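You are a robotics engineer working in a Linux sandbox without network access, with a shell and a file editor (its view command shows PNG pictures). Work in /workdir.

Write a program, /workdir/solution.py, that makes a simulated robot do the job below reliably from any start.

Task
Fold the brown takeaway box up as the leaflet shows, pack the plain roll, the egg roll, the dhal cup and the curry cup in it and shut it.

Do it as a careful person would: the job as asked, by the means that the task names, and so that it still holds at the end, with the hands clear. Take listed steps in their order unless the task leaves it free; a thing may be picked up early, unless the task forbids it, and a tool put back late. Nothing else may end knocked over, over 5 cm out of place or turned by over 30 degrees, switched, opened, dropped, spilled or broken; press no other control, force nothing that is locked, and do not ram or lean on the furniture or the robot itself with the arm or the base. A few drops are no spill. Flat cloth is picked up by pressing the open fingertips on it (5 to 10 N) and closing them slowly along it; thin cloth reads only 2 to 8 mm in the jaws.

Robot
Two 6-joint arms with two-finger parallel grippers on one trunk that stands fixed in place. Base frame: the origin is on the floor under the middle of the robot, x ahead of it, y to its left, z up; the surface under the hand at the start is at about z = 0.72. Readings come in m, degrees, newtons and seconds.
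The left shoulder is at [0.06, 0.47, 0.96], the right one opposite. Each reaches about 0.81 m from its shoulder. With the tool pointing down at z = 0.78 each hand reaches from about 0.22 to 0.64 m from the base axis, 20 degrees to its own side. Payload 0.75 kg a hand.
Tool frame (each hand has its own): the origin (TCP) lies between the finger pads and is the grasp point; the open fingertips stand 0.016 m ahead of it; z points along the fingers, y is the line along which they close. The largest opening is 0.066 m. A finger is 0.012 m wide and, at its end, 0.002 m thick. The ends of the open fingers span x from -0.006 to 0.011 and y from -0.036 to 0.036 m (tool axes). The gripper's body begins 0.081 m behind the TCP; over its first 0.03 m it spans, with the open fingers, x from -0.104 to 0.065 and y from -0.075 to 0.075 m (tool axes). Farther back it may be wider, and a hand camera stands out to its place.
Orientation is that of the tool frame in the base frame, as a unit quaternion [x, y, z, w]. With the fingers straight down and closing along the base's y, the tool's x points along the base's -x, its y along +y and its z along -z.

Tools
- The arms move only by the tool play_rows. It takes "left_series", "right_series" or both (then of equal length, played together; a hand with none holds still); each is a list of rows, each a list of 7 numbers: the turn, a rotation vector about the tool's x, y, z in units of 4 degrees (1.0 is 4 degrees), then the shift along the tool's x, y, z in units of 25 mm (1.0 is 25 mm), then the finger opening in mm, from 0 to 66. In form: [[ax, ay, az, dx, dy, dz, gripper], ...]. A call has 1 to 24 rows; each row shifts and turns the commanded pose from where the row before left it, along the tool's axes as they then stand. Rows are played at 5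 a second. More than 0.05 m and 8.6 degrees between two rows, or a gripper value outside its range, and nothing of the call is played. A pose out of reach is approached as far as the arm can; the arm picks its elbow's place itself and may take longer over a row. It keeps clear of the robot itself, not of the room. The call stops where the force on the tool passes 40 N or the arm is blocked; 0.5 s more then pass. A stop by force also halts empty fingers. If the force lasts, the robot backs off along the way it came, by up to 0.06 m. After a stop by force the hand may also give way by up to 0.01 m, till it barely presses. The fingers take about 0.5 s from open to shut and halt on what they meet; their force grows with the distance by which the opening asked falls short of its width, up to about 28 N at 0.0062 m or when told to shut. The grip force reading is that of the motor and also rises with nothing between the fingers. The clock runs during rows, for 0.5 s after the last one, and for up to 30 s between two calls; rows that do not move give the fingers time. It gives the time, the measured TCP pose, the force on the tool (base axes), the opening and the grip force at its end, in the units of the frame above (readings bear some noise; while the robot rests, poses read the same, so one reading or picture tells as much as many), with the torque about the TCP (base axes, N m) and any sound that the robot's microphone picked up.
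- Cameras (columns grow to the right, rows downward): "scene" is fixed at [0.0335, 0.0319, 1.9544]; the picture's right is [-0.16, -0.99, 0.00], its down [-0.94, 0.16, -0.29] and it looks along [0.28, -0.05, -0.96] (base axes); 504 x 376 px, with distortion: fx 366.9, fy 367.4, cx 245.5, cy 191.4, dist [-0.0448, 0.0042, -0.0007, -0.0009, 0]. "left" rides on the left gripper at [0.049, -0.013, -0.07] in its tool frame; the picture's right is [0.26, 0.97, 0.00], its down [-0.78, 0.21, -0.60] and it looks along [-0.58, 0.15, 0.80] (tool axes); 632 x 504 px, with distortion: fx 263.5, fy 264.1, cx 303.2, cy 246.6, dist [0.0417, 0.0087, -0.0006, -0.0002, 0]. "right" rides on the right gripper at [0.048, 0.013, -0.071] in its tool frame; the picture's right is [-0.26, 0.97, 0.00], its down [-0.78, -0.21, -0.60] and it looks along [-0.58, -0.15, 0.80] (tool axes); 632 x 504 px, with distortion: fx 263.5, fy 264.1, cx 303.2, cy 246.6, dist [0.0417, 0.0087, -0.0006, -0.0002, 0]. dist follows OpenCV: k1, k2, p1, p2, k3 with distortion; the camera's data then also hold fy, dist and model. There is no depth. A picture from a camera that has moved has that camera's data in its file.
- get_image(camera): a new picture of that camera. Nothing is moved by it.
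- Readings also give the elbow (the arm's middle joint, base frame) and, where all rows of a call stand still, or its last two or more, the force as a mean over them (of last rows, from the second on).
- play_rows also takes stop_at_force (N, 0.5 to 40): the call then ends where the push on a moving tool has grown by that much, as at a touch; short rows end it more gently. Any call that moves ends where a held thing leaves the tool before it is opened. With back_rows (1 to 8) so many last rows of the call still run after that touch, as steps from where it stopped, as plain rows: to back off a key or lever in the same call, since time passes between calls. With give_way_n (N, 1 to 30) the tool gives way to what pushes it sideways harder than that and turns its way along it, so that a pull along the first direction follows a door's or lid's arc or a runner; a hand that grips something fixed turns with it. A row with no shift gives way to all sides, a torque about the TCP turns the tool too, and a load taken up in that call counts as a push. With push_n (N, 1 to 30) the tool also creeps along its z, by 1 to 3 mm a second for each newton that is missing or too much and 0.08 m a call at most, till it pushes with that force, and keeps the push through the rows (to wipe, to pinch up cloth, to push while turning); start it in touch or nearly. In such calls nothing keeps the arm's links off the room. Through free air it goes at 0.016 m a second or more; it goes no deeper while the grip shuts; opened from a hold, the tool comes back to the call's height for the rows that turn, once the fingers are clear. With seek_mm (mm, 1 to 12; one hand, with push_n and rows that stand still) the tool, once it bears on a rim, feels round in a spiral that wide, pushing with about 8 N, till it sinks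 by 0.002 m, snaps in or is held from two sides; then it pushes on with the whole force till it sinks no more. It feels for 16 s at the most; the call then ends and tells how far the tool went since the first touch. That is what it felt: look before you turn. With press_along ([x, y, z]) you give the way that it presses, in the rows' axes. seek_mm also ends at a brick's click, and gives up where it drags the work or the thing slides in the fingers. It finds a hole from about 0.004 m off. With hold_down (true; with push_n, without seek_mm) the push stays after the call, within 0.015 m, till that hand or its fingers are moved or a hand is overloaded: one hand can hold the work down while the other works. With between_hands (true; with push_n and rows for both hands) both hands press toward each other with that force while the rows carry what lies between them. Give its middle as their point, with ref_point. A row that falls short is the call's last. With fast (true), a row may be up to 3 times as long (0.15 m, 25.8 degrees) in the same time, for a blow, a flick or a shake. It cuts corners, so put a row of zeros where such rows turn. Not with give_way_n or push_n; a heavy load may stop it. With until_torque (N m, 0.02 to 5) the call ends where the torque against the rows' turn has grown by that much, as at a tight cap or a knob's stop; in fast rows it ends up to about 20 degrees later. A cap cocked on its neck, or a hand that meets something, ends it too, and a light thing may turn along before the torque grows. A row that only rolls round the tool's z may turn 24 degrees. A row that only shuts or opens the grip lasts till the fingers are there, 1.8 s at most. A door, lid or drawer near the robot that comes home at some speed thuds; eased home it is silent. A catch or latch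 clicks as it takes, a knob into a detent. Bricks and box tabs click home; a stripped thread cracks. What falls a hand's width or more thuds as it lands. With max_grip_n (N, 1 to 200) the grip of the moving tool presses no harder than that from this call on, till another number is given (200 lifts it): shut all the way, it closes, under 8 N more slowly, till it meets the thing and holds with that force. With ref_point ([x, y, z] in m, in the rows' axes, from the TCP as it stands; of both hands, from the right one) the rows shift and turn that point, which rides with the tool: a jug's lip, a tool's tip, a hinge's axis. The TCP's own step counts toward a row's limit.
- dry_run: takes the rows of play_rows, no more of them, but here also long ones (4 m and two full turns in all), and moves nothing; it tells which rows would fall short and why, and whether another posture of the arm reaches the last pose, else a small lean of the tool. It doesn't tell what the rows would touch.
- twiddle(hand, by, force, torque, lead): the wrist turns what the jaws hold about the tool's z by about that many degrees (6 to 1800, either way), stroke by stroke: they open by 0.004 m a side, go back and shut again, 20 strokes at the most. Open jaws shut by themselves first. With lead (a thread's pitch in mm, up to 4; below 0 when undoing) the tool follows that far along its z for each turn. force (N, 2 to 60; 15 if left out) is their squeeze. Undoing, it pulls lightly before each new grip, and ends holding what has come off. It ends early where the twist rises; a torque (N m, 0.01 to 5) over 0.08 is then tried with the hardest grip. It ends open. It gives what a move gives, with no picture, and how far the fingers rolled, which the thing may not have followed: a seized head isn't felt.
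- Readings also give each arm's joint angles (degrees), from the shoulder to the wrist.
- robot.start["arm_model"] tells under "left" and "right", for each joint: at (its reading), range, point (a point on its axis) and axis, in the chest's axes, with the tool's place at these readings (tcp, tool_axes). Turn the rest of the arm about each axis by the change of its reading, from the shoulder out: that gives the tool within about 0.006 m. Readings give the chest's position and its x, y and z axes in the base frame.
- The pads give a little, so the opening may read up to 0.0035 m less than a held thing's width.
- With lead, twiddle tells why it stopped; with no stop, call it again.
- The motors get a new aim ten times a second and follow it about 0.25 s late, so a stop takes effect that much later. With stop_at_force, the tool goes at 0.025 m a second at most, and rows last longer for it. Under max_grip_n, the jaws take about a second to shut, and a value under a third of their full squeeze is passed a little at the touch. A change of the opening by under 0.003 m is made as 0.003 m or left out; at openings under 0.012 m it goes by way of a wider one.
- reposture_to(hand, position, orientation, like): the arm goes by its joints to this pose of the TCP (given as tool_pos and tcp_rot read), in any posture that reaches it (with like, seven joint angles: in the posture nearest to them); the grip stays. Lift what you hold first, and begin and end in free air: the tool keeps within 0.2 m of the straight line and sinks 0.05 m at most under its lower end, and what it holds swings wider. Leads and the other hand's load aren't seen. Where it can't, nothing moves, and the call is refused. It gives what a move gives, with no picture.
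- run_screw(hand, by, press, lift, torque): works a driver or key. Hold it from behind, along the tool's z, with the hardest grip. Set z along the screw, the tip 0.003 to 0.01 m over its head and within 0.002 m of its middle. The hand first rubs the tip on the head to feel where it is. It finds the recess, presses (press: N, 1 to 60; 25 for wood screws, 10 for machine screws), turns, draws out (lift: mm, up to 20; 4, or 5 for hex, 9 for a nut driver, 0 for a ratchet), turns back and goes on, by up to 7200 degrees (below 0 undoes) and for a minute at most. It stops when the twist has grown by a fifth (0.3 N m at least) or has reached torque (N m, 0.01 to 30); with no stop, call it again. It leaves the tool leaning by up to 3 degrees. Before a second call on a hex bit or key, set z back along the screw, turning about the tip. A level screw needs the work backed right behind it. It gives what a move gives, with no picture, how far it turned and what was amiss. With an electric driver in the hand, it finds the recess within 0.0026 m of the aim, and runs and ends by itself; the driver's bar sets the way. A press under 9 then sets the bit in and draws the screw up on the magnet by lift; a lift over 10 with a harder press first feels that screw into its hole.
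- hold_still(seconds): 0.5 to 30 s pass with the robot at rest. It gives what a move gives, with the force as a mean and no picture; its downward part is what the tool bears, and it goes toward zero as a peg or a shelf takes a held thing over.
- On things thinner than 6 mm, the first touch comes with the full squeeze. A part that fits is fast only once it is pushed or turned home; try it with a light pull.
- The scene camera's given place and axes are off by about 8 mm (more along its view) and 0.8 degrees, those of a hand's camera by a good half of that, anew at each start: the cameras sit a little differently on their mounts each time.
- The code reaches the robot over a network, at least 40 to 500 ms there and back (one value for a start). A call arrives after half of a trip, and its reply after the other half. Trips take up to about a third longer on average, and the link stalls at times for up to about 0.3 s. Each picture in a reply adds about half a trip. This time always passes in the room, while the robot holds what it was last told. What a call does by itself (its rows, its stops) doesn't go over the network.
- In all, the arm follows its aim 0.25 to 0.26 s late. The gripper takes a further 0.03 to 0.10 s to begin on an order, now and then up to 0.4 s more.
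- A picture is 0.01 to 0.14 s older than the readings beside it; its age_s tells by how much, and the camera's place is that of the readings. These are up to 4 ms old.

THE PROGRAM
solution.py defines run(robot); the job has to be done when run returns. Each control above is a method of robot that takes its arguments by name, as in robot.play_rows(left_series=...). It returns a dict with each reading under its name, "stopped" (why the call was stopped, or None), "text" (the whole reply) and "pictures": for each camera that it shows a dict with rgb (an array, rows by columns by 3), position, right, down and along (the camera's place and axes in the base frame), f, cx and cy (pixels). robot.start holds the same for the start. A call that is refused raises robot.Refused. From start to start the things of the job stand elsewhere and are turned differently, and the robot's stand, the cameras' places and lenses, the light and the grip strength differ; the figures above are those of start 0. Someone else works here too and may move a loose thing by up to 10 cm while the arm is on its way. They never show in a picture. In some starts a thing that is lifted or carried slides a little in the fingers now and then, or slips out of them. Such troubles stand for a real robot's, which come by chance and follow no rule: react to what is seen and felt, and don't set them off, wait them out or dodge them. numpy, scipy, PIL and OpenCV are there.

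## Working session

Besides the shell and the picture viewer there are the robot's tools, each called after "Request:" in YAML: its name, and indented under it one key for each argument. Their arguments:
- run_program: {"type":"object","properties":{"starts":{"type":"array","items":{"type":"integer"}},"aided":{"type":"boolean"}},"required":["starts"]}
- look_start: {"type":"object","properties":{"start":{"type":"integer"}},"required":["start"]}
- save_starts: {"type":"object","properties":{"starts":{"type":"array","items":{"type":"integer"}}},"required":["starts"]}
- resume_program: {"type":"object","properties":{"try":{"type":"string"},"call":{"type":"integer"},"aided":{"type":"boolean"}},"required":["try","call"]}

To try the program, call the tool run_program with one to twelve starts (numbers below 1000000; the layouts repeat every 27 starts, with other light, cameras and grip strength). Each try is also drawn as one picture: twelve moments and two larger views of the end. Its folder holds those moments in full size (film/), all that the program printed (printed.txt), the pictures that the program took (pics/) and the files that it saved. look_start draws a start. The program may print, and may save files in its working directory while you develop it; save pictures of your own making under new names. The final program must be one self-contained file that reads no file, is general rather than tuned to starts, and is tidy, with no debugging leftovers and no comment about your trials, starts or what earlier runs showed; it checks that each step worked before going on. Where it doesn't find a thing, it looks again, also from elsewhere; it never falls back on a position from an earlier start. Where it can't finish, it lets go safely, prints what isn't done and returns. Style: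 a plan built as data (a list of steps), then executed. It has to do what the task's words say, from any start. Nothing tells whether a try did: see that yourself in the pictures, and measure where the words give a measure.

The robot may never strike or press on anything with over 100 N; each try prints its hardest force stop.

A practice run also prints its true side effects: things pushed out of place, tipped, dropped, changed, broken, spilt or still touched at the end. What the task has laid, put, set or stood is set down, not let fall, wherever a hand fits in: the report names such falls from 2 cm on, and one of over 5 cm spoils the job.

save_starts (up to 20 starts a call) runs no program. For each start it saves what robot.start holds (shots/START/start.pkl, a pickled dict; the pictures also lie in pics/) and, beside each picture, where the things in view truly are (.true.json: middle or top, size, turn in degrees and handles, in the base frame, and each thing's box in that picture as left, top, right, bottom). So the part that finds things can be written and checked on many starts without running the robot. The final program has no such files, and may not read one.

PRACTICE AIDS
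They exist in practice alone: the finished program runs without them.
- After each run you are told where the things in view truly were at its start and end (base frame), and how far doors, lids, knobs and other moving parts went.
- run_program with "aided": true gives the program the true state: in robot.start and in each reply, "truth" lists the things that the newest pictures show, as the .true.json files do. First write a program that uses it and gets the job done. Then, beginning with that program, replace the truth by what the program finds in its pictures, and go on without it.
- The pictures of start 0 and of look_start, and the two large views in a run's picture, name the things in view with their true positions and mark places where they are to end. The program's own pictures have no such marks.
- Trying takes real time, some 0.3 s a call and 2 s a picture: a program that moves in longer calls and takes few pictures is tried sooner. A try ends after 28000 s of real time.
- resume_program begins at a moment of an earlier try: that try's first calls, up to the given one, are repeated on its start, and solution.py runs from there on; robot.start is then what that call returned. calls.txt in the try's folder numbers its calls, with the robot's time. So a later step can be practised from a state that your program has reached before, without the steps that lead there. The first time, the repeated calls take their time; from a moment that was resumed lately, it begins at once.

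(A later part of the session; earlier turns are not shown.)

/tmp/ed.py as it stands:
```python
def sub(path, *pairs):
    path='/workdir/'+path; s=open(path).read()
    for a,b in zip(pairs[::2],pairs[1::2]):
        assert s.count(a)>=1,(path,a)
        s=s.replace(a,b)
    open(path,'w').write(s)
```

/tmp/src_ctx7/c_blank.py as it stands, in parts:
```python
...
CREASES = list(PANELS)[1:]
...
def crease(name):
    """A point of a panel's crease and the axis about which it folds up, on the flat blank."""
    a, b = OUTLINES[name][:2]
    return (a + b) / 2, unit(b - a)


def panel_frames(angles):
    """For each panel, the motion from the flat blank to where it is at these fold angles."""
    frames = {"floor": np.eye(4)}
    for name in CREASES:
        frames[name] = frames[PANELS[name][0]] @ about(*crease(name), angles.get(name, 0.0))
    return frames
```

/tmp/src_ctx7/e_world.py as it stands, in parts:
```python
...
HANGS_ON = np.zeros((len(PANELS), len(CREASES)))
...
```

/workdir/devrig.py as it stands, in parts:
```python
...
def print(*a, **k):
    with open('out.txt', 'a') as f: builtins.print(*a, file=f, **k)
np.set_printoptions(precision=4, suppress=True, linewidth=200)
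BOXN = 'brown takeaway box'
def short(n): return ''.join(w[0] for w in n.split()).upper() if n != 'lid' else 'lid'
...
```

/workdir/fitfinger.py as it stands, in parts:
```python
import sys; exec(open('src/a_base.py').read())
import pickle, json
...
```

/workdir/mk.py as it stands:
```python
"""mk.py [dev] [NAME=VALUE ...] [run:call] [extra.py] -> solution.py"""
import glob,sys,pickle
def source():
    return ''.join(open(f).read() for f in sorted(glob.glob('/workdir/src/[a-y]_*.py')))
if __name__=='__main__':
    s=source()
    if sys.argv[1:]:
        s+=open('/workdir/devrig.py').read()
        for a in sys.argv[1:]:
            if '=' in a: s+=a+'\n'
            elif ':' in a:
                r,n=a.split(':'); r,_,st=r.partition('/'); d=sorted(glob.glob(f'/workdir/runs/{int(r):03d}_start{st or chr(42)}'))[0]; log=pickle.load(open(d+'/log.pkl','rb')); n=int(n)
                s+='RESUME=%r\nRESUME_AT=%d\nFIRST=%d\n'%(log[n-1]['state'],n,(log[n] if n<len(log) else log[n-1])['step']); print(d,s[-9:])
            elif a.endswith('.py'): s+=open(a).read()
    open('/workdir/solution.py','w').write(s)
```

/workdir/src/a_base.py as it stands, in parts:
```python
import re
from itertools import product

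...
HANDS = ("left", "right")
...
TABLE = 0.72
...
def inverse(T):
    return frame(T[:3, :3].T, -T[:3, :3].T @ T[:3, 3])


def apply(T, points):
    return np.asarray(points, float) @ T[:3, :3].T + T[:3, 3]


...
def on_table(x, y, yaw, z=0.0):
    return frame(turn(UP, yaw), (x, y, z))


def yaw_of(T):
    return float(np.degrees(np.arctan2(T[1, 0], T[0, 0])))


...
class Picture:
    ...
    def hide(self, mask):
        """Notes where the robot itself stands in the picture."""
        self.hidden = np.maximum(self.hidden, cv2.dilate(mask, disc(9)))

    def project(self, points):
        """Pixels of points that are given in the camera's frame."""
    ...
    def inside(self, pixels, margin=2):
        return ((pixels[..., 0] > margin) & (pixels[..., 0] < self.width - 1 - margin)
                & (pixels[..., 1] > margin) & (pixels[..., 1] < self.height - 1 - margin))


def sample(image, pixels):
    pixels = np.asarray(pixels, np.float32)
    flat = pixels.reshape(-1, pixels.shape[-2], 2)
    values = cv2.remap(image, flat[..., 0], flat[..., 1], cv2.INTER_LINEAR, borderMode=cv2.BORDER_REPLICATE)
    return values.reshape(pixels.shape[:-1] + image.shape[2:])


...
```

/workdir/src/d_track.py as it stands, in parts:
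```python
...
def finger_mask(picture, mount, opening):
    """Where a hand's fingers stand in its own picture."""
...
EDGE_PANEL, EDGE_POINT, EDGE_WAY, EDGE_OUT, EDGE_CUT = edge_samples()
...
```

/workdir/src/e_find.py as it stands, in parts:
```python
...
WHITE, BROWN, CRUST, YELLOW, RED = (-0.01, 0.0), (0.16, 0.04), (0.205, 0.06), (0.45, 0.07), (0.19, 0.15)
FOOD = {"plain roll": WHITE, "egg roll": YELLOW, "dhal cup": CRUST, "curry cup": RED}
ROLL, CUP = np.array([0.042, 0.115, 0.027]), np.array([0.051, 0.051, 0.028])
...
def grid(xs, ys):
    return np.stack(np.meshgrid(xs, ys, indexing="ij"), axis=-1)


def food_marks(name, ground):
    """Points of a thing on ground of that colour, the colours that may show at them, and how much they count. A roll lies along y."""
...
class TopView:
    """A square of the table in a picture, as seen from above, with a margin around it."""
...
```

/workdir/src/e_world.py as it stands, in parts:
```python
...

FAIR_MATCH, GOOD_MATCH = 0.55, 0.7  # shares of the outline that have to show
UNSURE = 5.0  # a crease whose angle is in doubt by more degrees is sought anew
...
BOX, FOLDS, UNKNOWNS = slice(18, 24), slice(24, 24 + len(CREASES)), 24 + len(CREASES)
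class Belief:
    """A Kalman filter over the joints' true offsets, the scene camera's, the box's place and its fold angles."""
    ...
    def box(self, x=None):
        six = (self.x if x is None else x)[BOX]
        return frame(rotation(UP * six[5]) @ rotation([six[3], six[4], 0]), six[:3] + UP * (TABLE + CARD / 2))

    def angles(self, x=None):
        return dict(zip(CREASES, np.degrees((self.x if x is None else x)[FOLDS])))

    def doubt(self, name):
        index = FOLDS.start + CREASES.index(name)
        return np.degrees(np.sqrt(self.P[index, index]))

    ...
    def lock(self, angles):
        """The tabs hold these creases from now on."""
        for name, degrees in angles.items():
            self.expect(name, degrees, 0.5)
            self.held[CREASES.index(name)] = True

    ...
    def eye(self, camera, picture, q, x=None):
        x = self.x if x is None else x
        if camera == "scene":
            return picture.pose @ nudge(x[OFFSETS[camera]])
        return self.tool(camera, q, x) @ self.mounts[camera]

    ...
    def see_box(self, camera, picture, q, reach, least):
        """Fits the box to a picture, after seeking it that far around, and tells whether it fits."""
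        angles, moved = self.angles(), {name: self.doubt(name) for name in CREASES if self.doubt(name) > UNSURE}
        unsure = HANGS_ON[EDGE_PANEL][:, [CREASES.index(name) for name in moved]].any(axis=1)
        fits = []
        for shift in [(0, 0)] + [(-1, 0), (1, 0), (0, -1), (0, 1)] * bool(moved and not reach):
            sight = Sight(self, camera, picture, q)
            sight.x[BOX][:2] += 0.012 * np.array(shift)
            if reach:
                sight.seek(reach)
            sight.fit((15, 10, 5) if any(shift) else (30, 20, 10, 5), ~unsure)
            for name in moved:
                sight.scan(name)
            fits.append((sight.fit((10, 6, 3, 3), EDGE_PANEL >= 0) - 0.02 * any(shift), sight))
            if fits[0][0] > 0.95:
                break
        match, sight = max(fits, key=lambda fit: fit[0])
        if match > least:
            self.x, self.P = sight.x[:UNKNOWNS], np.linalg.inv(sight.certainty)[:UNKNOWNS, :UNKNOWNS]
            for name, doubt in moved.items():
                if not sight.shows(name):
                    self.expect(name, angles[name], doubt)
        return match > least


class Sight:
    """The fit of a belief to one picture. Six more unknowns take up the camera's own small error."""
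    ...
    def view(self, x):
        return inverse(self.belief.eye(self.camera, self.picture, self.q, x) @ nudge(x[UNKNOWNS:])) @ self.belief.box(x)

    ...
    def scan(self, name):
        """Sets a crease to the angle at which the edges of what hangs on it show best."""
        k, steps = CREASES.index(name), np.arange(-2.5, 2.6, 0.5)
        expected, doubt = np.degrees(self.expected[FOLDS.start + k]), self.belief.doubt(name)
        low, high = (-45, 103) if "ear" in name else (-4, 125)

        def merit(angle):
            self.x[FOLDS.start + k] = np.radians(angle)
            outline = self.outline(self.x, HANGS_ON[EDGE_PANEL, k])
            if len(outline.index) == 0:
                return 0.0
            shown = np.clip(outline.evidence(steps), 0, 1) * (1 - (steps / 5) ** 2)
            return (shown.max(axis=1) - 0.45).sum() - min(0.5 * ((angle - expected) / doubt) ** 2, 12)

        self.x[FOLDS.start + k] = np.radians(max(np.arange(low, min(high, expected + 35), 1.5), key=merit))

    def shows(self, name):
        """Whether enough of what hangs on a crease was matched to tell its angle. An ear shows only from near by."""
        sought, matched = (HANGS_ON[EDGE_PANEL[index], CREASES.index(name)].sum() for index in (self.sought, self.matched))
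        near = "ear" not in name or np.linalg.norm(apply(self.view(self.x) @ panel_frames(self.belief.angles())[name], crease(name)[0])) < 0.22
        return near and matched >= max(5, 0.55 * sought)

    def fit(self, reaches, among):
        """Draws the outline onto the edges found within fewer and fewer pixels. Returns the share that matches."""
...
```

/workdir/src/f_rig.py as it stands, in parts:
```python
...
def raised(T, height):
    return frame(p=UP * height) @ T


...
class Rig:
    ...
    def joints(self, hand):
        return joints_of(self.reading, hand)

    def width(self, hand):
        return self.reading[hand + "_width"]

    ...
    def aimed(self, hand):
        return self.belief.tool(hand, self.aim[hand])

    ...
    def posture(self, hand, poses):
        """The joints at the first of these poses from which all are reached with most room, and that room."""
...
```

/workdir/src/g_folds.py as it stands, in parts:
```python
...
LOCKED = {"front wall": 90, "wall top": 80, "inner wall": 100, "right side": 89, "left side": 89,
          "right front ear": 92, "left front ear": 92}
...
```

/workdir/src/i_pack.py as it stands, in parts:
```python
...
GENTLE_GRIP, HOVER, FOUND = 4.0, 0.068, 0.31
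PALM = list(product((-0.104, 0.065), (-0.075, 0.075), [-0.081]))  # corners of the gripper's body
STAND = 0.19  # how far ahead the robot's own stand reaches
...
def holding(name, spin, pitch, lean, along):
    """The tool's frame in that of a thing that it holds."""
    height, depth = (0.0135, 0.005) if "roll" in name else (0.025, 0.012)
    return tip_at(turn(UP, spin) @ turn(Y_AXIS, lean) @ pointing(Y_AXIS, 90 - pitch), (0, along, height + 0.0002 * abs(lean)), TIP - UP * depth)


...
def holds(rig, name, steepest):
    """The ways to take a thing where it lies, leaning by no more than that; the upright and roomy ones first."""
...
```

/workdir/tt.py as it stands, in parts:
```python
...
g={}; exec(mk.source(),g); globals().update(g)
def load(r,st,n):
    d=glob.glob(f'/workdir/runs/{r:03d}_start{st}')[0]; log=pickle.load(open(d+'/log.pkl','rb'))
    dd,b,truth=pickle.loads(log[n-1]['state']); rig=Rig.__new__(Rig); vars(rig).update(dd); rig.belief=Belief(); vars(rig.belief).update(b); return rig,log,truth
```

```bash
cd /workdir && cat fb.py tt.py pics.py; python3 pics.py 77/10 3 0.67 487 490 497 504 512 519; cp v/a.png v/b.png;  python3 pics.py 77/22 2 1 557 565
```

```text
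"""fb.py runs : refits logged food pictures"""
import sys,re
from tt import *
for d in [d for r in sys.argv[1:] for d in sorted(glob.glob(f'runs/{int(r):03d}_*'))]:
    log=pickle.load(open(d+'/log.pkl','rb')); ns=sorted({int(m) for m in re.findall(r'#(\d+) FOOD',open(d+'/out.txt').read())})
    for n in ns:
        e=log[n-1]; dd,b,tr=pickle.loads(e['state']); w=Belief(); vars(w).update(b); c=e['cam']; p=Picture(e['pic'])
        if e['step']<20 : continue
        if c!='scene': p.hide(finger_mask(p,w.mounts[c],dd['reading'][c+'_width']))
        out=''; wide='seek' in e['tag']
        for name in FOOD if wide else re.findall(rf'#{n} FOOD (\w+ \w+)',open(d+'/out.txt').read())[:1]:
            t=tr[name]; T,m=find_food(p,w.eye(c,p,e['q']),name,(0.45,0.1) if wide else np.add(t['centre'][:2],.01),0.32 if wide else 0.11,w.box())
            out+=' %s%s %.2f %d,%d,%d'%(name[0],'*'*(t['centre'][2]>.7355),m,*((T[:2,3]-t['centre'][:2])*1000),((yaw_of(T)-t['yaw']+90)%180-90)*('roll' in name))
        print(d[14:],n,c[0],out,end=' |' if not wide else '\n')
import mk,numpy as np,pickle,glob
g={}; exec(mk.source(),g); globals().update(g)
def load(r,st,n):
    d=glob.glob(f'/workdir/runs/{r:03d}_start{st}')[0]; log=pickle.load(open(d+'/log.pkl','rb'))
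    dd,b,truth=pickle.loads(log[n-1]['state']); rig=Rig.__new__(Rig); vars(rig).update(dd); rig.belief=Belief(); vars(rig.belief).update(b); return rig,log,truth
"""pics.py run_dir cols scale n1 n2 ... : montage of logged pictures (rotated upright), optional crop via CROP env"""
import sys,os,glob,pickle,cv2,numpy as np
d=sys.argv[1]
if d=='last': d=max(glob.glob('/workdir/runs/*'),key=os.path.getmtime)
elif not os.path.exists(d): r,_,s=d.partition('/'); d=sorted(glob.glob(f'/workdir/runs/{int(r):03d}_start{s or chr(42)}'))[0]
log=pickle.load(open(d+'/log.pkl','rb')); cols=int(sys.argv[2]); sc=float(sys.argv[3])
ns=[int(a) for a in sys.argv[4:]] or [k+1 for k,e in enumerate(log) if e['kind']=='pic']
ims=[]
for n in ns:
    e=log[n-1]; im=e['pic']['rgb'][:,:,::-1]
    if 'CROP' in os.environ: x0,y0,x1,y1=map(int,os.environ['CROP'].split(',')); im=im[y0:y1,x0:x1]
    if e['cam']!='scene': im=cv2.rotate(im,cv2.ROTATE_180)
    im=cv2.resize(np.ascontiguousarray(im),None,fx=sc,fy=sc,interpolation=cv2.INTER_CUBIC if sc>1 else cv2.INTER_AREA)
    cv2.putText(im,f"{n} {e['cam'][0]} {e['tag']}",(3,14),0,0.5,(0,255,255),1); ims.append(im)
h=max(i.shape[0] for i in ims); w=max(i.shape[1] for i in ims); M=np.zeros((-(-len(ims)//cols)*h,cols*w,3),np.uint8)
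for k,i in enumerate(ims): M[k//cols*h:k//cols*h+i.shape[0],k%cols*w:k%cols*w+i.shape[1]]=i
cv2.imwrite('/workdir/v/a.png',M)
```

View /workdir/v/b.png

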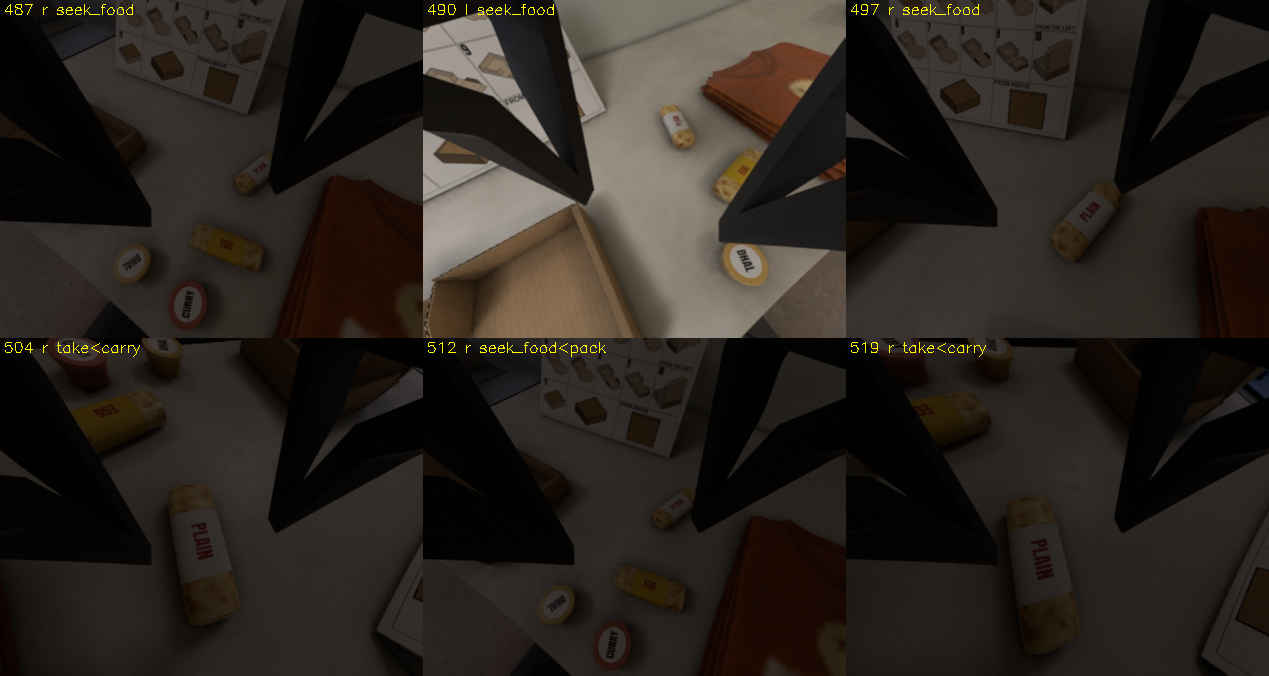

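View /workdir/v/a.png

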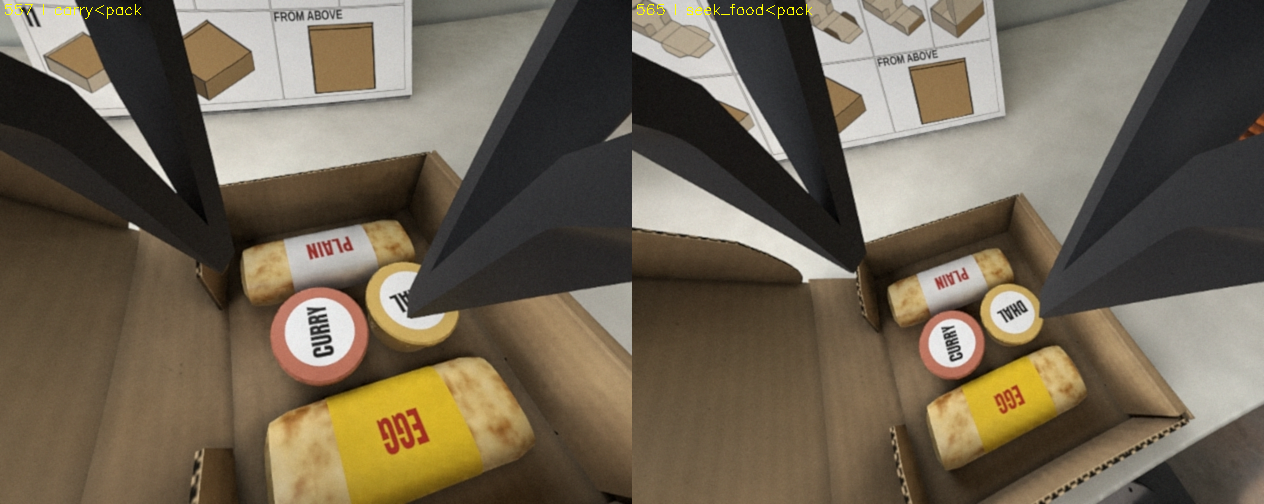

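```bash
cd /workdir && cat > a_.py <<'E'
import sys,re
from tt import *
rows={}
for d in [d for r in (75,76,77) for d in sorted(glob.glob(f'runs/{int(r):03d}_*'))]:
    log=pickle.load(open(d+'/log.pkl','rb')); txt=open(d+'/out.txt').read()
    acc={}
    for n in sorted({int(m) for m in re.findall(r'#(\d+) FOOD',txt)}):
        e=log[n-1]; dd,b,tr=pickle.loads(e['state']); w=Belief(); vars(w).update(b); c=e['cam']; p=Picture(e['pic'])
        if c=='scene': continue
        p.hide(finger_mask(p,w.mounts[c],dd['reading'][c+'_width'])); eye=w.eye(c,p,e['q'])
        off=w.box()[:2,3]-tr['brown takeaway box']['centre'][:2]
        v=TopView(p,eye,(0.45,0.1),0.1)
        for name in FOOD:
            t=tr[name]; T=on_table(*(t['centre'][:2]+off),t['yaw'],t['centre'][2]-0.0138)
            for k,(pts,_,_) in enumerate(food_marks(name,WHITE)):
                px=p.project(apply(inverse(eye)@T,pts)); ok=p.inside(px)&(sample(p.hidden,px[None])[0]<.01)
                if ok.mean()>.9 and k<2: acc.setdefault((c,name,k),[]).append(np.median(sample(v.colours,px[None])[0][ok],axis=0))
        px=p.project(apply(inverse(eye)@w.box(),np.c_[grid(np.arange(-.04,.04,.01),np.arange(-.04,.04,.01)).reshape(-1,2),np.zeros(64)])); ok=p.inside(px)&(sample(p.hidden,px[None])[0]<.01)
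        if ok.mean()>.5 and e['step']<22: acc.setdefault((c,'box',0),[]).append(np.median(sample(v.colours,px[None])[0][ok],axis=0))
        acc.setdefault((c,'lum',0),[]).append([np.percentile(e['pic']['rgb'],80)/100,np.percentile(e['pic']['rgb'],1)/100])
    for c in HANDS:
        if (c,'lum',0) in acc: print(d[5:].replace('_start','/').ljust(6),c[0],*['%s %s'%(n[:1]+str(k),'%3d,%3d'%tuple(100*np.median(acc[c,n,k],axis=0)) if (c,n,k) in acc else '   -   ') for n,k in (('lum',0),('box',0),('plain roll',0),('plain roll',1),('egg roll',0),('dhal cup',1),('curry cup',1),('curry cup',0))],sep=' | ')
E
python3 a_.py
```

```text
076/0  | r | l0 184, 13 | b0    -    | p0   0,  0 | p1  17,  4 | e0  47,  6 | d1    -    | c1   6,  6 | c0  -6, -2
076/13 | l | l0 165, 15 | b0  14,  6 | p0  -2,  0 | p1  18,  5 | e0  47,  7 | d1  21,  5 | c1  17, 14 | c0  -1,  0
076/13 | r | l0 173, 10 | b0    -    | p0   0,  0 | p1  18,  5 | e0  46,  7 | d1    -    | c1  17, 14 | c0  -2,  0
076/17 | l | l0 158, 16 | b0  15,  6 | p0  -2,  0 | p1  19,  6 | e0  47,  7 | d1  14,  4 | c1  11,  9 | c0  -1,  0
076/17 | r | l0 180, 19 | b0    -    | p0  -1,  0 | p1  20,  5 | e0    -    | d1    -    | c1    -    | c0    -   
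076/2  | r | l0 187, 12 | b0    -    | p0   1,  0 | p1  16,  5 | e0  46,  7 | d1   5,  1 | c1   6,  5 | c0  -1,  0
076/21 | l | l0 142,  9 | b0    -    | p0  -1,  0 | p1  21,  6 | e0  49,  7 | d1    -    | c1    -    | c0    -   
076/25 | l | l0 152, 14 | b0  14,  6 | p0  -2,  0 | p1  19,  5 | e0  47,  7 | d1  18,  5 | c1  11,  9 | c0  -1,  0
076/25 | r | l0 177, 13 | b0    -    | p0  -1,  0 | p1  18,  5 | e0    -    | d1    -    | c1    -    | c0    -   
076/5  | l | l0 131,  9 | b0  13,  6 | p0  -3,  0 | p1  20,  6 | e0  43,  7 | d1  23,  6 | c1  19, 15 | c0   8,  8
077/0  | l | l0 175, 18 | b0    -    | p0   0,  0 | p1    -    | e0  52,  7 | d1  24,  6 | c1  24, 19 | c0  -2,  0
077/0  | r | l0 175, 12 | b0    -    | p0   1,  0 | p1  19,  5 | e0  46,  7 | d1    -    | c1   0,  1 | c0  -5, -1
077/10 | l | l0 129, 12 | b0  13,  6 | p0  -1,  0 | p1  18,  5 | e0  39,  6 | d1  23,  6 | c1   5,  5 | c0  -2,  0
077/10 | r | l0  42,  0 | b0  25, 10 | p0   1,  0 | p1  21,  6 | e0  54,  8 | d1  19,  6 | c1  17, 12 | c0  -1,  0
077/13 | l | l0 162, 14 | b0  12,  4 | p0  -2,  0 | p1  19,  5 | e0  45,  6 | d1  24,  6 | c1    -    | c0  -2,  0
077/13 | r | l0 166,  9 | b0    -    | p0  -1,  0 | p1  17,  5 | e0  45,  7 | d1    -    | c1  18, 15 | c0  -2,  0
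077/17 | r | l0 167, 13 | b0    -    | p0  -1,  0 | p1  19,  5 | e0    -    | d1    -    | c1  21, 16 | c0  -1,  0
077/18 | r | l0 163, 13 | b0    -    | p0  -1,  0 | p1  17,  4 | e0  45,  6 | d1    -    | c1    -    | c0  -3,  0
077/2  | r | l0 195, 13 | b0    -    | p0   0,  0 | p1  18,  5 | e0  48,  7 | d1  19,  5 | c1  18, 14 | c0  -1,  0
077/22 | l | l0 167, 17 | b0    -    | p0  -1,  0 | p1  20,  6 | e0  51,  7 | d1  25,  6 | c1  24, 18 | c0  -2,  0
077/22 | r | l0 178, 12 | b0    -    | p0   0,  0 | p1  20,  5 | e0  48,  7 | d1  19,  5 | c1  22, 17 | c0  -2,  0
077/7  | l | l0 160, 15 | b0  14,  6 | p0  -2,  0 | p1  18,  5 | e0  45,  6 | d1   9,  2 | c1   6,  6 | c0  -2,  0
077/7  | r | l0 217, 24 | b0    -    | p0   0,  0 | p1  18,  4 | e0  44,  6 | d1  14,  3 | c1    -    | c0    -   
```

```bash
cd /workdir && cat > a_.py <<'E'
import sys,re
from tt import *
ims=[]
for r,s,n,name in ((77,10,487,'curry cup'),(77,10,616,'curry cup'),(77,10,619,'curry cup'),(77,10,519,'plain roll'),(77,22,557,'curry cup'),(77,0,492,'dhal cup')):
    rig,log,tr=load(r,s,n); e=log[n-1]; w=rig.belief; c=e['cam']; p=Picture(e['pic']); p.hide(finger_mask(p,w.mounts[c],rig.width(c))); eye=w.eye(c,p,e['q'])
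    t=tr[name]; v=TopView(p,eye,np.array(t['centre'][:2]),0.08,step=0.0005,height=0.028)
    col=sample(v.colours,v.pixels); rgb=np.clip(sample(p.rgb,v.pixels),0,255); rgb[~v.shown]*=.4
    im=np.vstack([rgb[:,:,::-1],np.dstack([np.clip(col[...,0]*500+30,0,255)]*3),np.dstack([np.clip(col[...,1]*700+30,0,255)]*3)]).astype(np.uint8); ims.append(cv2.resize(im,None,fx=.66,fy=.66))
    m=col[100:220,100:220]; k=m[...,1]>np.percentile(m[...,1],88); print(n,c,np.median(m[k],axis=0))
cv2.imwrite('v/a.png',np.hstack(ims))
E
python3 a_.py
```

```text
487 right [0.32693672 0.24661589]
616 left [0.01094787 0.0052917 ]
619 right [0.33271316 0.25137162]
519 right [0.31074923 0.18447322]
557 left [0.2551607  0.20060846]
492 right [0.19668898 0.05779004]
```

View /workdir/v/a.png

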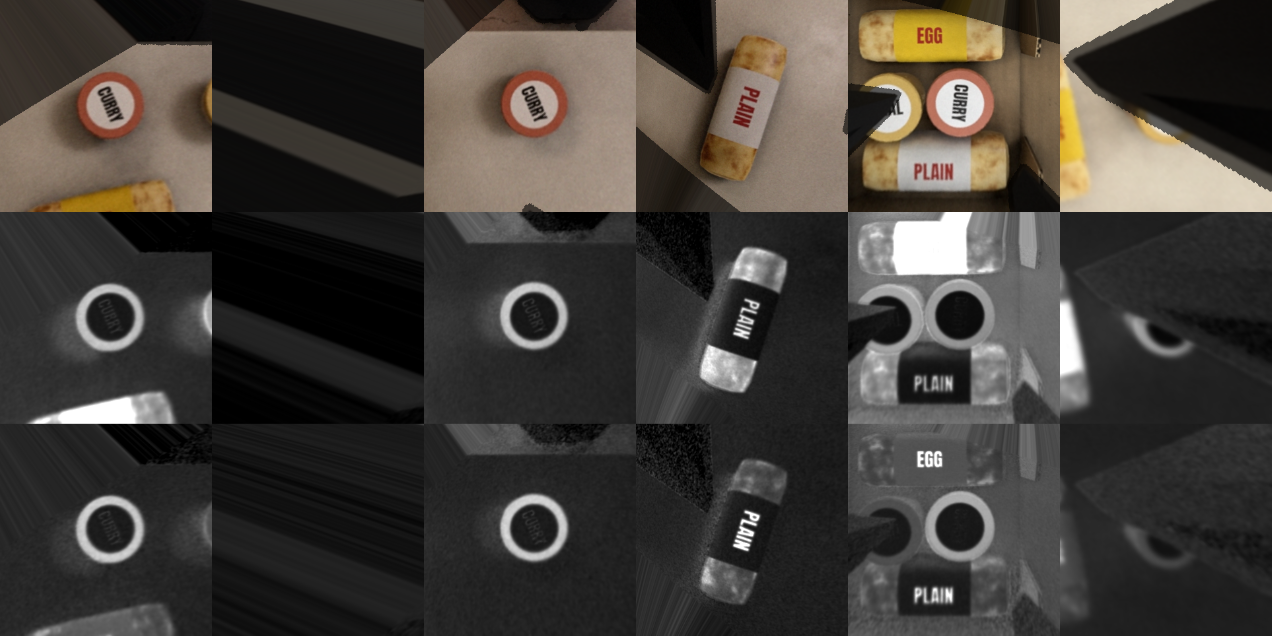

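```bash
cd /workdir && python3 sm.py 77/10 c502-539 'park|seek' | cut -c1-150; cat > a_.py <<'E'
from tt import *
import time
rig,log,tr=load(77,0,507)
name='plain roll'; here=rig.food[name]; print(here[:3,3],yaw_of(here),rig.edge,rig.belief.box()[:2,3])
for way in holds(rig,name,36):
    T=here@holding(name,*way)
    r=[round(rig.posture(h,[raised(T,x) for x in (0,HOVER)])[1],1) for h in HANDS]
    if max(r)>0: print(way,r)
E
python3 a_.py | head -30
```

```text
#502 travel<take r 179,-524,196 e-1,1,0 F-10,-3,-2 w66.0/0 |
#503 travel<take r 180,-322,77 e5,3,4 F-2,-2,3 w66.0/0 |
#504 FOOD plain roll m0.26 at 592,-104,70 err 0,5,-2
#505 take<carry r 177,-311,43 e7,5,11 F3,2,2 w58.0/0 |
#506 take<carry r 181,-309,29 e10,6,19 F-7,-6,5 w58.0/0 | PR=592,-107,733,-108,2
#507 take<carry r 180,-310,25 e9,5,15 F-11,-9,4 w31.7/3 | PR=597,-94,734,-108,1
#508 carry r 174,-311,49 e0,0,0 F3,2,0 w0.0/17 | >> row 4 (right hand): the held thing left the tool
#509 carry r 174,-312,49 e0,0,-1 F8,6,-1 w0.0/16 |
#510 carry r 171,-312,86 e-3,-1,-3 F-1,0,-4 w66.0/0 |
#512 FOOD plain roll m0.46 at 283,143,93 err -314,237,21
#515 FOOD plain roll m0.15 at 601,-96,72 err 4,-2,-0
#517 travel<take r 185,-514,192 e-3,5,-3 F-9,-4,-1 w66.0/0 |
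#518 travel<take r 174,-300,77 e-1,2,-1 F2,2,3 w66.0/0 |
#519 FOOD plain roll m0.30 at 581,-31,155 err -16,63,83
#520 travel<take r 160,-240,77 e0,0,0 F3,2,1 w66.0/0 |
#521 FOOD plain roll m0.77 at 604,83,72 err 7,177,0
#523 FOOD plain roll m0.40 at 415,-32,12 err -182,62,-60
#526 FOOD plain roll m0.15 at 601,-97,72 err 4,-3,-0
#528 travel<take r 187,-509,191 e-1,10,-4 F-10,-3,-2 w66.0/0 |
#529 travel<take r 177,-299,76 e2,4,3 F1,0,2 w66.0/0 |
#530 FOOD plain roll m0.24 at 598,-90,70 err 1,4,-2
#531 take<carry r 180,-299,37 e1,0,0 F-2,-2,2 w56.9/0 |
#532 take<carry r 177,-298,13 e0,2,2 F-11,-9,1 w56.9/0 |
#533 take<carry r 179,-296,11 e2,4,1 F1,-1,0 w39.0/3 | PR=599,-89,733,-110,1
#534 carry r 175,-299,74 e-1,1,-5 F3,2,-4 w39.1/3 | PR=596,-91,796,-110,1
#535 travel<carry r 33,-168,75 e1,2,2 F8,13,-3 w39.1/3 | PR=456,39,799,-90,1
#536 lower<carry r 36,-170,50 e1,0,1 F-1,-1,1 w39.1/3 | PR=458,38,774,-90,2
#537 lower<carry r 35,-171,13 e2,0,4 F-5,-5,2 w39.1/3 | PR=457,37,737,-90,1
#538 release<carry r 33,-172,80 e1,-2,2 F2,3,-3 w66.0/0 | PR=458,38,733,-90
#539 FOOD plain roll m0.22 at 459,43,90 err 1,5,0
[ 0.5772 -0.0104  0.72  ] 2.5999999999999996 0.24750000000000005 [0.4185698  0.29187977]
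(0, 36, -14, -0.015) [-1.0, 2.2]
```

```bash
cd /workdir && cat src/b_kin.py; cat > a_.py <<'E'
from tt import *
for n in (502,503,505,506,507,518,529,531,532):
    rig,log,tr=load(77,10,n); print(n,np.degrees(rig.joints('right')).round(1),np.degrees(rig.joints('right')-rig.aim['right']).round(1),np.degrees(rig.sag['right']).round(1), (rig.aimed('right')[:3,2]).round(2))
E
python3 a_.py | head -30
```

```text
# ---------------------------------------------------------------- the arms' geometry

SHOULDERS = {"left": np.array([0.06, 0.47, 0.96]), "right": np.array([0.06, -0.47, 0.96])}
UPPER_ARM, FOREARM, HAND_LENGTH = np.array([0.06, 0.0, 0.3]), 0.3, 0.2
JOINT_RANGES = np.radians([[-175, 175], [-104, 70], [20, 178], [-175, 175], [4, 126], [-175, 175]])  # elbow and wrist stay bent
HAND_TO_TOOL = np.array([[0.0, 0, 1], [0, 1, 0], [-1, 0, 0]])
X_AXIS, Y_AXIS = np.eye(3)[:2]


def joints_of(reading, hand):
    """The six joint angles in radians, counted alike for both arms."""
    q = np.radians(np.delete(reading[hand + "_joint angles"], 2))
    return q * ([-1, 1, 1, -1, 1, -1] if hand == "left" else 1)


def links(hand, q):
    """The tool's frame, and a point and the direction of each joint's axis."""
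    steps = [(SHOULDERS[hand], UP, q[0]), (np.zeros(3), Y_AXIS, q[1]), (UPPER_ARM, Y_AXIS, q[2] - np.pi / 2),
             (FOREARM * X_AXIS, X_AXIS, q[3]), (np.zeros(3), Y_AXIS, q[4]), (np.zeros(3), X_AXIS, q[5])]
    R, p, points, axes = np.eye(3), np.zeros(3), [], []
    for offset, axis, angle in steps:
        p = p + R @ offset
        points.append(p)
        axes.append(R @ axis)
        R = R @ rotation(axis * angle)
    return frame(R @ HAND_TO_TOOL, p + R[:, 0] * HAND_LENGTH), np.array(points), np.array(axes)


def jacobian(hand, q):
    T, points, axes = links(hand, q)
    return np.vstack([np.cross(axes, T[:3, 3] - points).T, axes.T])


def solve_joints(hand, T, near):
    """The joint angles for a tool frame that lie nearest to those given, or None beyond the reach."""
    wrist = T[:3, 3] - HAND_LENGTH * T[:3, 2] - SHOULDERS[hand]
    out, upper = np.hypot(wrist[0], wrist[1]), np.linalg.norm(UPPER_ARM)
    span = np.hypot(out, wrist[2])
    if not 0.05 < span < upper + FOREARM - 1e-4:
        return None
    at_shoulder = np.arccos((upper ** 2 + span ** 2 - FOREARM ** 2) / (2 * upper * span))
    at_elbow = np.arccos((upper ** 2 + FOREARM ** 2 - span ** 2) / (2 * upper * FOREARM))
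    lean = np.arctan2(UPPER_ARM[0], UPPER_ARM[2])
    swing = np.arctan2(wrist[1], wrist[0])
    shoulder = np.pi / 2 - np.arctan2(wrist[2], out) - at_shoulder - lean
    elbow = np.pi - at_elbow + lean
    W = (rotation(UP * swing) @ rotation(Y_AXIS * (shoulder + elbow - np.pi / 2))).T @ T[:3, :3] @ HAND_TO_TOOL.T
    q = np.array([swing, shoulder, elbow, np.arctan2(W[1, 0], -W[2, 0]),
                  np.arccos(np.clip(W[0, 0], -1, 1)), np.arctan2(W[0, 1], W[0, 2])])
    return near + (q - near + np.pi) % (2 * np.pi) - np.pi


def joint_room(q):
    """Degrees left to the nearest joint limit; those to a straight wrist count less."""
    if q is None:
        return -180.0
    return float(np.degrees(np.minimum((q - JOINT_RANGES[:, 0]) * (1, 1, 1, 1, 0.625, 1), JOINT_RANGES[:, 1] - q).min()))


def tool_axes(along, across):
    """The tool's axes from the direction of the fingers and, roughly, that of its y."""
    z = unit(along)
    y = unit(np.asarray(across, float) - z * (z @ across))
    return np.c_[np.cross(y, z), y, z]
502 [ 18.9  35.6  63.   -7.3  70.1 -91.2] [ 0.2 -0.1  0.2 -0.3 -0.1  0.1] [ 0.5  1.7 -0.7  0.6 -0.2  0.3] [ 0.22 -0.01 -0.98]
503 [  36.6   61.7   37.8   -9.9   64.8 -122.4] [-0.   1.6 -3.9 -0.1  2.  -0.1] [ 0.4  2.5 -1.6  0.4  0.7  0. ] [ 0.29  0.07 -0.95]
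505 [  37.7   64.8   38.6  -11.    60.1 -118.1] [-0.   0.3 -2.4  0.   0.6 -0.1] [ 0.4  3.3 -2.4  0.4  1.5 -0.2] [ 0.29  0.06 -0.95]
506 [  37.7   66.1   39.   -11.5   57.1 -117.7] [-0.  -0.4 -2.5 -0.3  0.8 -0.4] [ 0.4  3.3 -2.4  0.4  1.5 -0.2] [ 0.3   0.07 -0.95]
507 [  37.7   66.4   39.2  -11.5   56.8 -117.1] [-0.  -0.1 -2.3 -0.3  0.5  0.2] [ 0.4  3.3 -2.4  0.4  1.5 -0.2] [ 0.3   0.07 -0.95]
518 [  37.9   60.3   41.4   -8.4   59.  -120.7] [ 0.3  0.1 -0.  -0.3 -0.   0.4] [ 0.  -0.1  0.5  0.  -0.4  0.2] [ 0.32  0.14 -0.94]
529 [  37.7   61.5   39.    -8.    60.5 -121.4] [ 0.2  0.7 -1.8 -0.2  0.7  0.2] [-0.1 -0.   0.9  0.2 -0.1  0. ] [ 0.31  0.13 -0.94]
531 [  37.8   65.2   39.5   -9.1   55.7 -117.6] [-0.   0.2 -0.3 -0.1  0.   0.1] [-0.1  0.4  0.1 -0.  -0.1  0.2] [ 0.33  0.13 -0.93]
532 [  38.    67.9   38.6   -9.1   54.5 -117.5] [ 0.2  0.6 -1.6 -0.   1.1  0. ] [-0.1  0.4  0.1 -0.  -0.1  0.2] [ 0.32  0.13 -0.94]
```

```bash
cd /workdir && cat > a_.py <<'E'
from tt import *
import json
rig,log,tr=load(77,0,507)
rng=np.random.default_rng(0)
def room(name,T,ways,hover=HOVER):
    best=-1
    for way in ways:
        H=T@holding(name,*way)
        if apply(H,PALM)[:,0].min()<STAND: continue
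        for h in HANDS:
            best=max(best,rig.posture(h,[raised(H,x) for x in (0,hover)])[1])
            if best>3.5: return best
    return best
W0=list(product((0,180),(36,22,0),(14,-14,0),(0.015,-0.015)))
W1=list(product((0,180),(36,22,0),(14,-14,0),(0.035,-0.035)))
W2=list(product((20,-20,160,200),(36,22,0),(14,-14,0),(0.015,-0.015)))
WC=list(product(range(0,360,30),(36,0),[0],[0]))
res={}
for s in range(27):
    things={t['name']:t for f in glob.glob(f'shots/{s}/pics/*.true.json') for t in (lambda j:j['things'] if isinstance(j,dict) else j)(json.load(open(f)))}
    for name in FOOD:
        if name not in things: continue
        t=things[name]
        for k in range(6):
            a,d=rng.uniform(0,6.28),rng.uniform(.05,.1); T=on_table(t['centre'][0]+d*np.cos(a),t['centre'][1]+d*np.sin(a),t['yaw'],TABLE)
            if T[0,3]<.27: continue
            if 'cup' in name: res.setdefault(name,[]).append([room(name,T,WC)>3.5]*4)
            else:
                r=room(name,T,W0); res.setdefault(name,[]).append([r>3.5,r>1.5,r>3.5 or room(name,T,W1)>3.5,r>3.5 or room(name,T,W2)>3.5])
for k,v in res.items(): print(k,len(v),np.mean(v,axis=0))
E
python3 a_.py | head -30
```

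```text
plain roll 162 [0.90123457 0.91358025 0.93209877 0.91975309]
egg roll 162 [0.91358025 0.92592593 0.95061728 0.92592593]
dhal cup 137 [1. 1. 1. 1.]
curry cup 135 [0.97777778 0.97777778 0.97777778 0.97777778]
```

```bash
cd /workdir && grep -E "LOOK" runs/077_start0/out.txt | sed -n '/#2[5-9][0-9] /p' | cut -c1-140; python3 ov.py 3 0.67 77/0:292 77/0:292t 77/0:295 77/0:276 77/0:276t 77/18:337 
```

```text
#250 LOOK l m0.94 at 435,329,-5 err 3,5,-0.2 LS=77(80) RFE=86(86)? LBE=87(87)
#252 LOOK l m0.92 at 435,329,-5 err 3,5,-0.1 RFE=86(86)?
#257 LOOK l m0.92 at 416,290,1 err 4,3,0.7 RFE=86(86)? LFE=88(88)?
#259 LOOK l m0.93 at 416,290,1 err 4,3,0.7 RFE=86(86)? LFE=88(88)?
#265 LOOK l m1.00 at 420,291,1 err 3,4,-0.3 LS=81(82) RFE=86(86)? LFE=88(88)?
#267 LOOK l m0.76 at 421,291,1 err 4,4,-0.1 RFE=86(86)? LFE=99(88) LBE=87(86)
#274 LOOK l m0.75 at 424,297,3 err 5,4,0.4 LS=80(82) RFE=86(86)? LFE=100(88) FW=38(39)?
#276 LOOK l m0.90 at 422,298,4 err 3,5,0.6 LS=82(82) RFE=86(86)? LFE=100(88) FW=37(39)
#278 LOOK l m0.95 at 421,298,3 err 2,5,0.4 RFE=86(86)? LFE=100(88)
#283 LOOK l m0.97 at 416,218,1 err 4,4,0.6 RFE=86(86)? LFE=100(88)
#286 LOOK l m0.91 at 415,218,1 err 3,4,0.6 RFE=86(86) LFE=100(88)
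#292 LOOK l m0.72 at 424,218,1 err 13,5,0.5 RS=95(83) LFE=100(88)
#295 LOOK l m0.75 at 423,215,1 err 12,2,0.7 RS=95(83) LS=79(82) LFE=100(88)
#297 LOOK r m0.85 at 419,210,0 err 8,-3,0.3 RS=95(83) LFE=99(88)
#299 LOOK r m0.66 BAD at 417,211,0 err 6,-2,0.0 RS=95(83) LFE=99(88)
77/0:292 m0.74 105 right side=95(83) left front ear=100(88) right back ear=92(88)
77/0:292t m0.65 55
77/0:295 m0.75 92 right side=95(83) left side=79(82) left front ear=100(88)
77/0:276 m0.90 247 left front ear=100(88)
77/0:276t m0.90 248 left back ear=90(87)
77/18:337 m0.64 55 left side=80(92) right front ear=87(102) front wall=100(90) wall top=71(67) inner wall=14(5)
```

View /workdir/v/a.png

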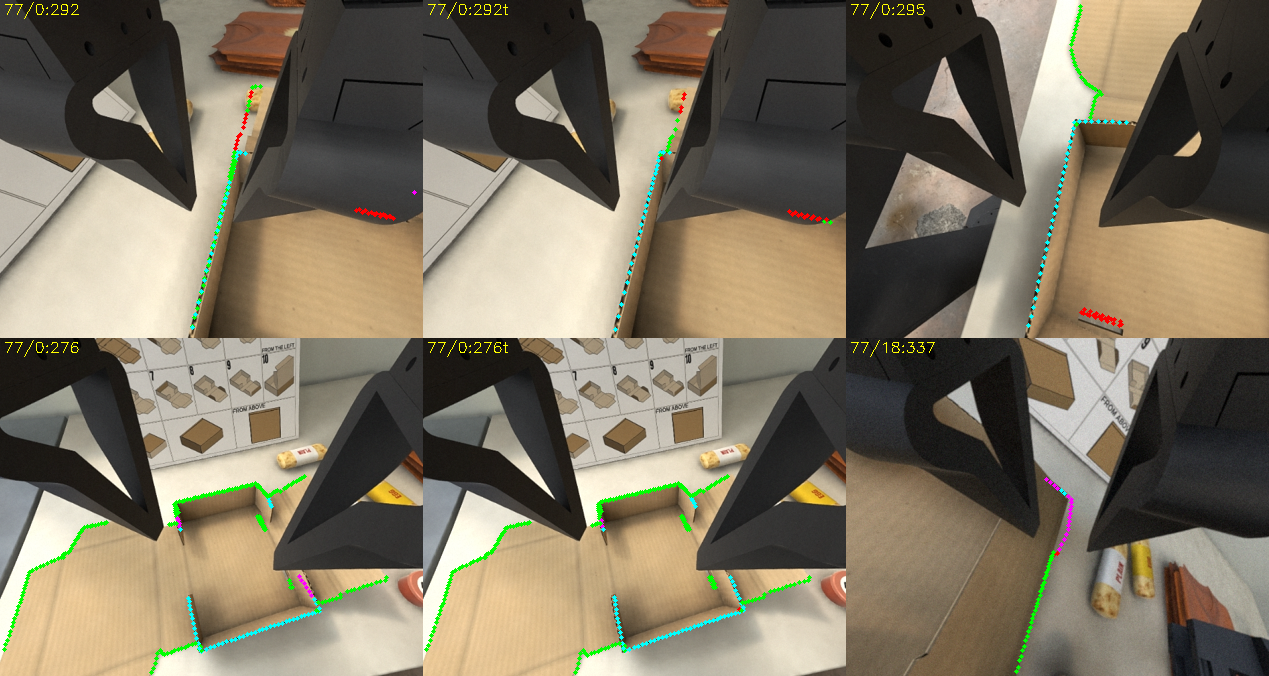

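```bash
cd /workdir && cp -r src old/src77 && cat ed.py && cat > a_.py <<'E'
from ed import sub
sub('src/a_base.py','import re\n','import copy\nimport re\n')
sub('src/e_world.py',
'FAIR_MATCH, GOOD_MATCH = 0.55, 0.7  #','FAIR_MATCH, GOOD_MATCH, SURE_MATCH = 0.55, 0.7, 0.84  #',
'''        match, sight = max(fits, key=lambda fit: fit[0])
        if match > least:''','''        match, sight = max(fits, key=lambda fit: fit[0])
        if match > 0.3:
            strays = [name for name, held in zip(CREASES, self.held) if not held and name not in moved and sight.strays(name)]
            match, sight = max([(match, sight)] + [sight.mended(name) for name in strays], key=lambda fit: fit[0])
        if match > least:''',
'''        expected, doubt = np.degrees(self.expected[FOLDS.start + k]), self.belief.doubt(name)
''','''        expected, doubt = np.degrees([self.expected[FOLDS.start + k], np.diag(np.linalg.inv(self.prior))[FOLDS.start + k] ** 0.5])
''',
'min(high, expected + 35)','min(high, expected + 25)',
'''    def shows(self, name):
        """Whether enough of what hangs on a crease was matched to tell its angle. An ear shows only from near by."""
        sought, matched = (HANGS_ON[EDGE_PANEL[index], CREASES.index(name)].sum() for index in (self.sought, self.matched))
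        near = "ear" not in name or np.linalg.norm(apply(self.view(self.x) @ panel_frames(self.belief.angles())[name], crease(name)[0])) < 0.22
        return near and matched >= max(5, 0.55 * sought)
''','''    def tally(self, name):
        """How many points of what hangs on a crease were sought and how many matched. An ear counts only from near by."""
        near = "ear" not in name or np.linalg.norm(apply(self.view(self.x) @ panel_frames(self.belief.angles())[name], crease(name)[0])) < 0.22
        return [near * HANGS_ON[EDGE_PANEL[index], CREASES.index(name)].sum() for index in (self.sought, self.matched)]

    def shows(self, name, share=0.55):
        """Whether enough was matched to tell a crease's angle."""
        sought, matched = self.tally(name)
        return matched >= max(5 if "ear" in name else 12, share * sought)

    def strays(self, name):
        """Whether what hangs on a crease is missing where it should show."""
        sought, matched = self.tally(name)
        return sought >= 8 and matched < 0.45 * sought

    def mended(self, name):
        """The match and the fit with a crease sought anew; the match counts only where that is clearly better."""
        trial, k, P = copy.copy(self), FOLDS.start + CREASES.index(name), np.linalg.inv(self.prior)
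        P[k, :] = P[:, k] = 0
        P[k, k] = np.radians(20) ** 2
        trial.x, trial.prior = self.x.copy(), np.linalg.inv(P)
        trial.scan(name)
        match = trial.fit((6, 3, 3), EDGE_PANEL >= 0)
        return match * (trial.shows(name, 0.7) and len(trial.matched) >= len(self.matched) + 6), trial
''')
E
python3 a_.py && cat > bench2.py <<'E'
"""bench2.py part parts runs... : refits all logged looks without moved creases, lists the mends"""
import sys,copy,time,os
os.environ['OMP_NUM_THREADS']='1'
from tt import *
cv2.setNumThreads(1)
part,parts=map(int,sys.argv[1:3]); N=dict(all=0,tried=0,good=0,bad=0); t0=time.time()
got=[]; f=Sight.mended
def mended(s,name):
    m,t=f(s,name); N['tried']+=1; got.append((name,m,len(s.matched)/len(s.sought),s.belief.angles(s.x)[name],s.belief.angles(t.x)[name],s.tally(name),t.tally(name))); return m,t
Sight.mended=mended
for d in [d for r in sys.argv[3:] for d in sorted(glob.glob(f'runs/{int(r):03d}_*'))][part::parts]:
    log=pickle.load(open(d+'/log.pkl','rb')); out=[]
    for n,e in enumerate(log):
        if e['kind']!='pic' or not e['fits']: continue
        dd,b,tr=pickle.loads(e['state']); before,moved,reach=e['fits'][0]; c=e['cam']
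        if reach>0.05 or (moved and e['step']<10): continue
        w=Belief(); vars(w).update(copy.deepcopy(before)); p=Picture(e['pic'])
        if c!='scene': p.hide(finger_mask(p,w.mounts[c],dd['reading'][c+'_width']))
        if 'held' not in before and w.angles()['inner wall']>85: w.lock(LOCKED)
        got.clear(); w.see_box(c,p,e['q'],reach,0.55); N['all']+=1
        if got:
            name,m,m0,a0,a1,t0_,t1=max(got,key=lambda g:g[1])
            if m>m0:
                t=tr.get('brown takeaway box '+name,{}).get('now',np.nan); good=abs(a1-t)<max(4,abs(a0-t)); N['good' if good else 'bad']+=1
                out.append(f"{n+1}{c[0]}{'' if good else '!!'}{''.join(x[0] for x in name.split()).upper()}{a0:.0f}>{a1:.0f}({t:.0f})"+('' if good else f'{m0:.2f}>{m:.2f},{t0_[1]}/{t0_[0]}>{t1[1]}/{t1[0]}'))
    print(d[5:],*out,flush=True)
print(N,'%.0fs'%(time.time()-t0))
E
nproc; timeout 570 bash -c 'python3 bench2.py 0 2 77 > /tmp/b0.txt 2>&1 & python3 bench2.py 1 2 77 > /tmp/b1.txt 2>&1; wait'; cat /tmp/b0.txt /tmp/b1.txt
```

```text
def sub(path, *pairs):
    path='/workdir/'+path; s=open(path).read()
    for a,b in zip(pairs[::2],pairs[1::2]):
        assert s.count(a)>=1,(path,a)
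        s=s.replace(a,b)
    open(path,'w').write(s)
2
077_start0 192l!!L0>-15(0)0.75>0.85,4/12>12/13
077_start13
077_start18 190l!!BW1>-6(-0)0.84>0.97,5/16>15/16
077_start22 191l!!L1>-12(0)0.76>0.86,4/13>12/14 211lLBE-1>-7(-7)
{'all': 225, 'tried': 32, 'good': 1, 'bad': 3} 209s
077_start10
077_start17 199l!!BW0>-6(-0)0.78>0.92,5/15>15/16 275rFW56>39(39) 277rFW53>40(39)
077_start2 249lLFE-0>9(9)
077_start7
{'all': 188, 'tried': 23, 'good': 3, 'bad': 1} 197s
```

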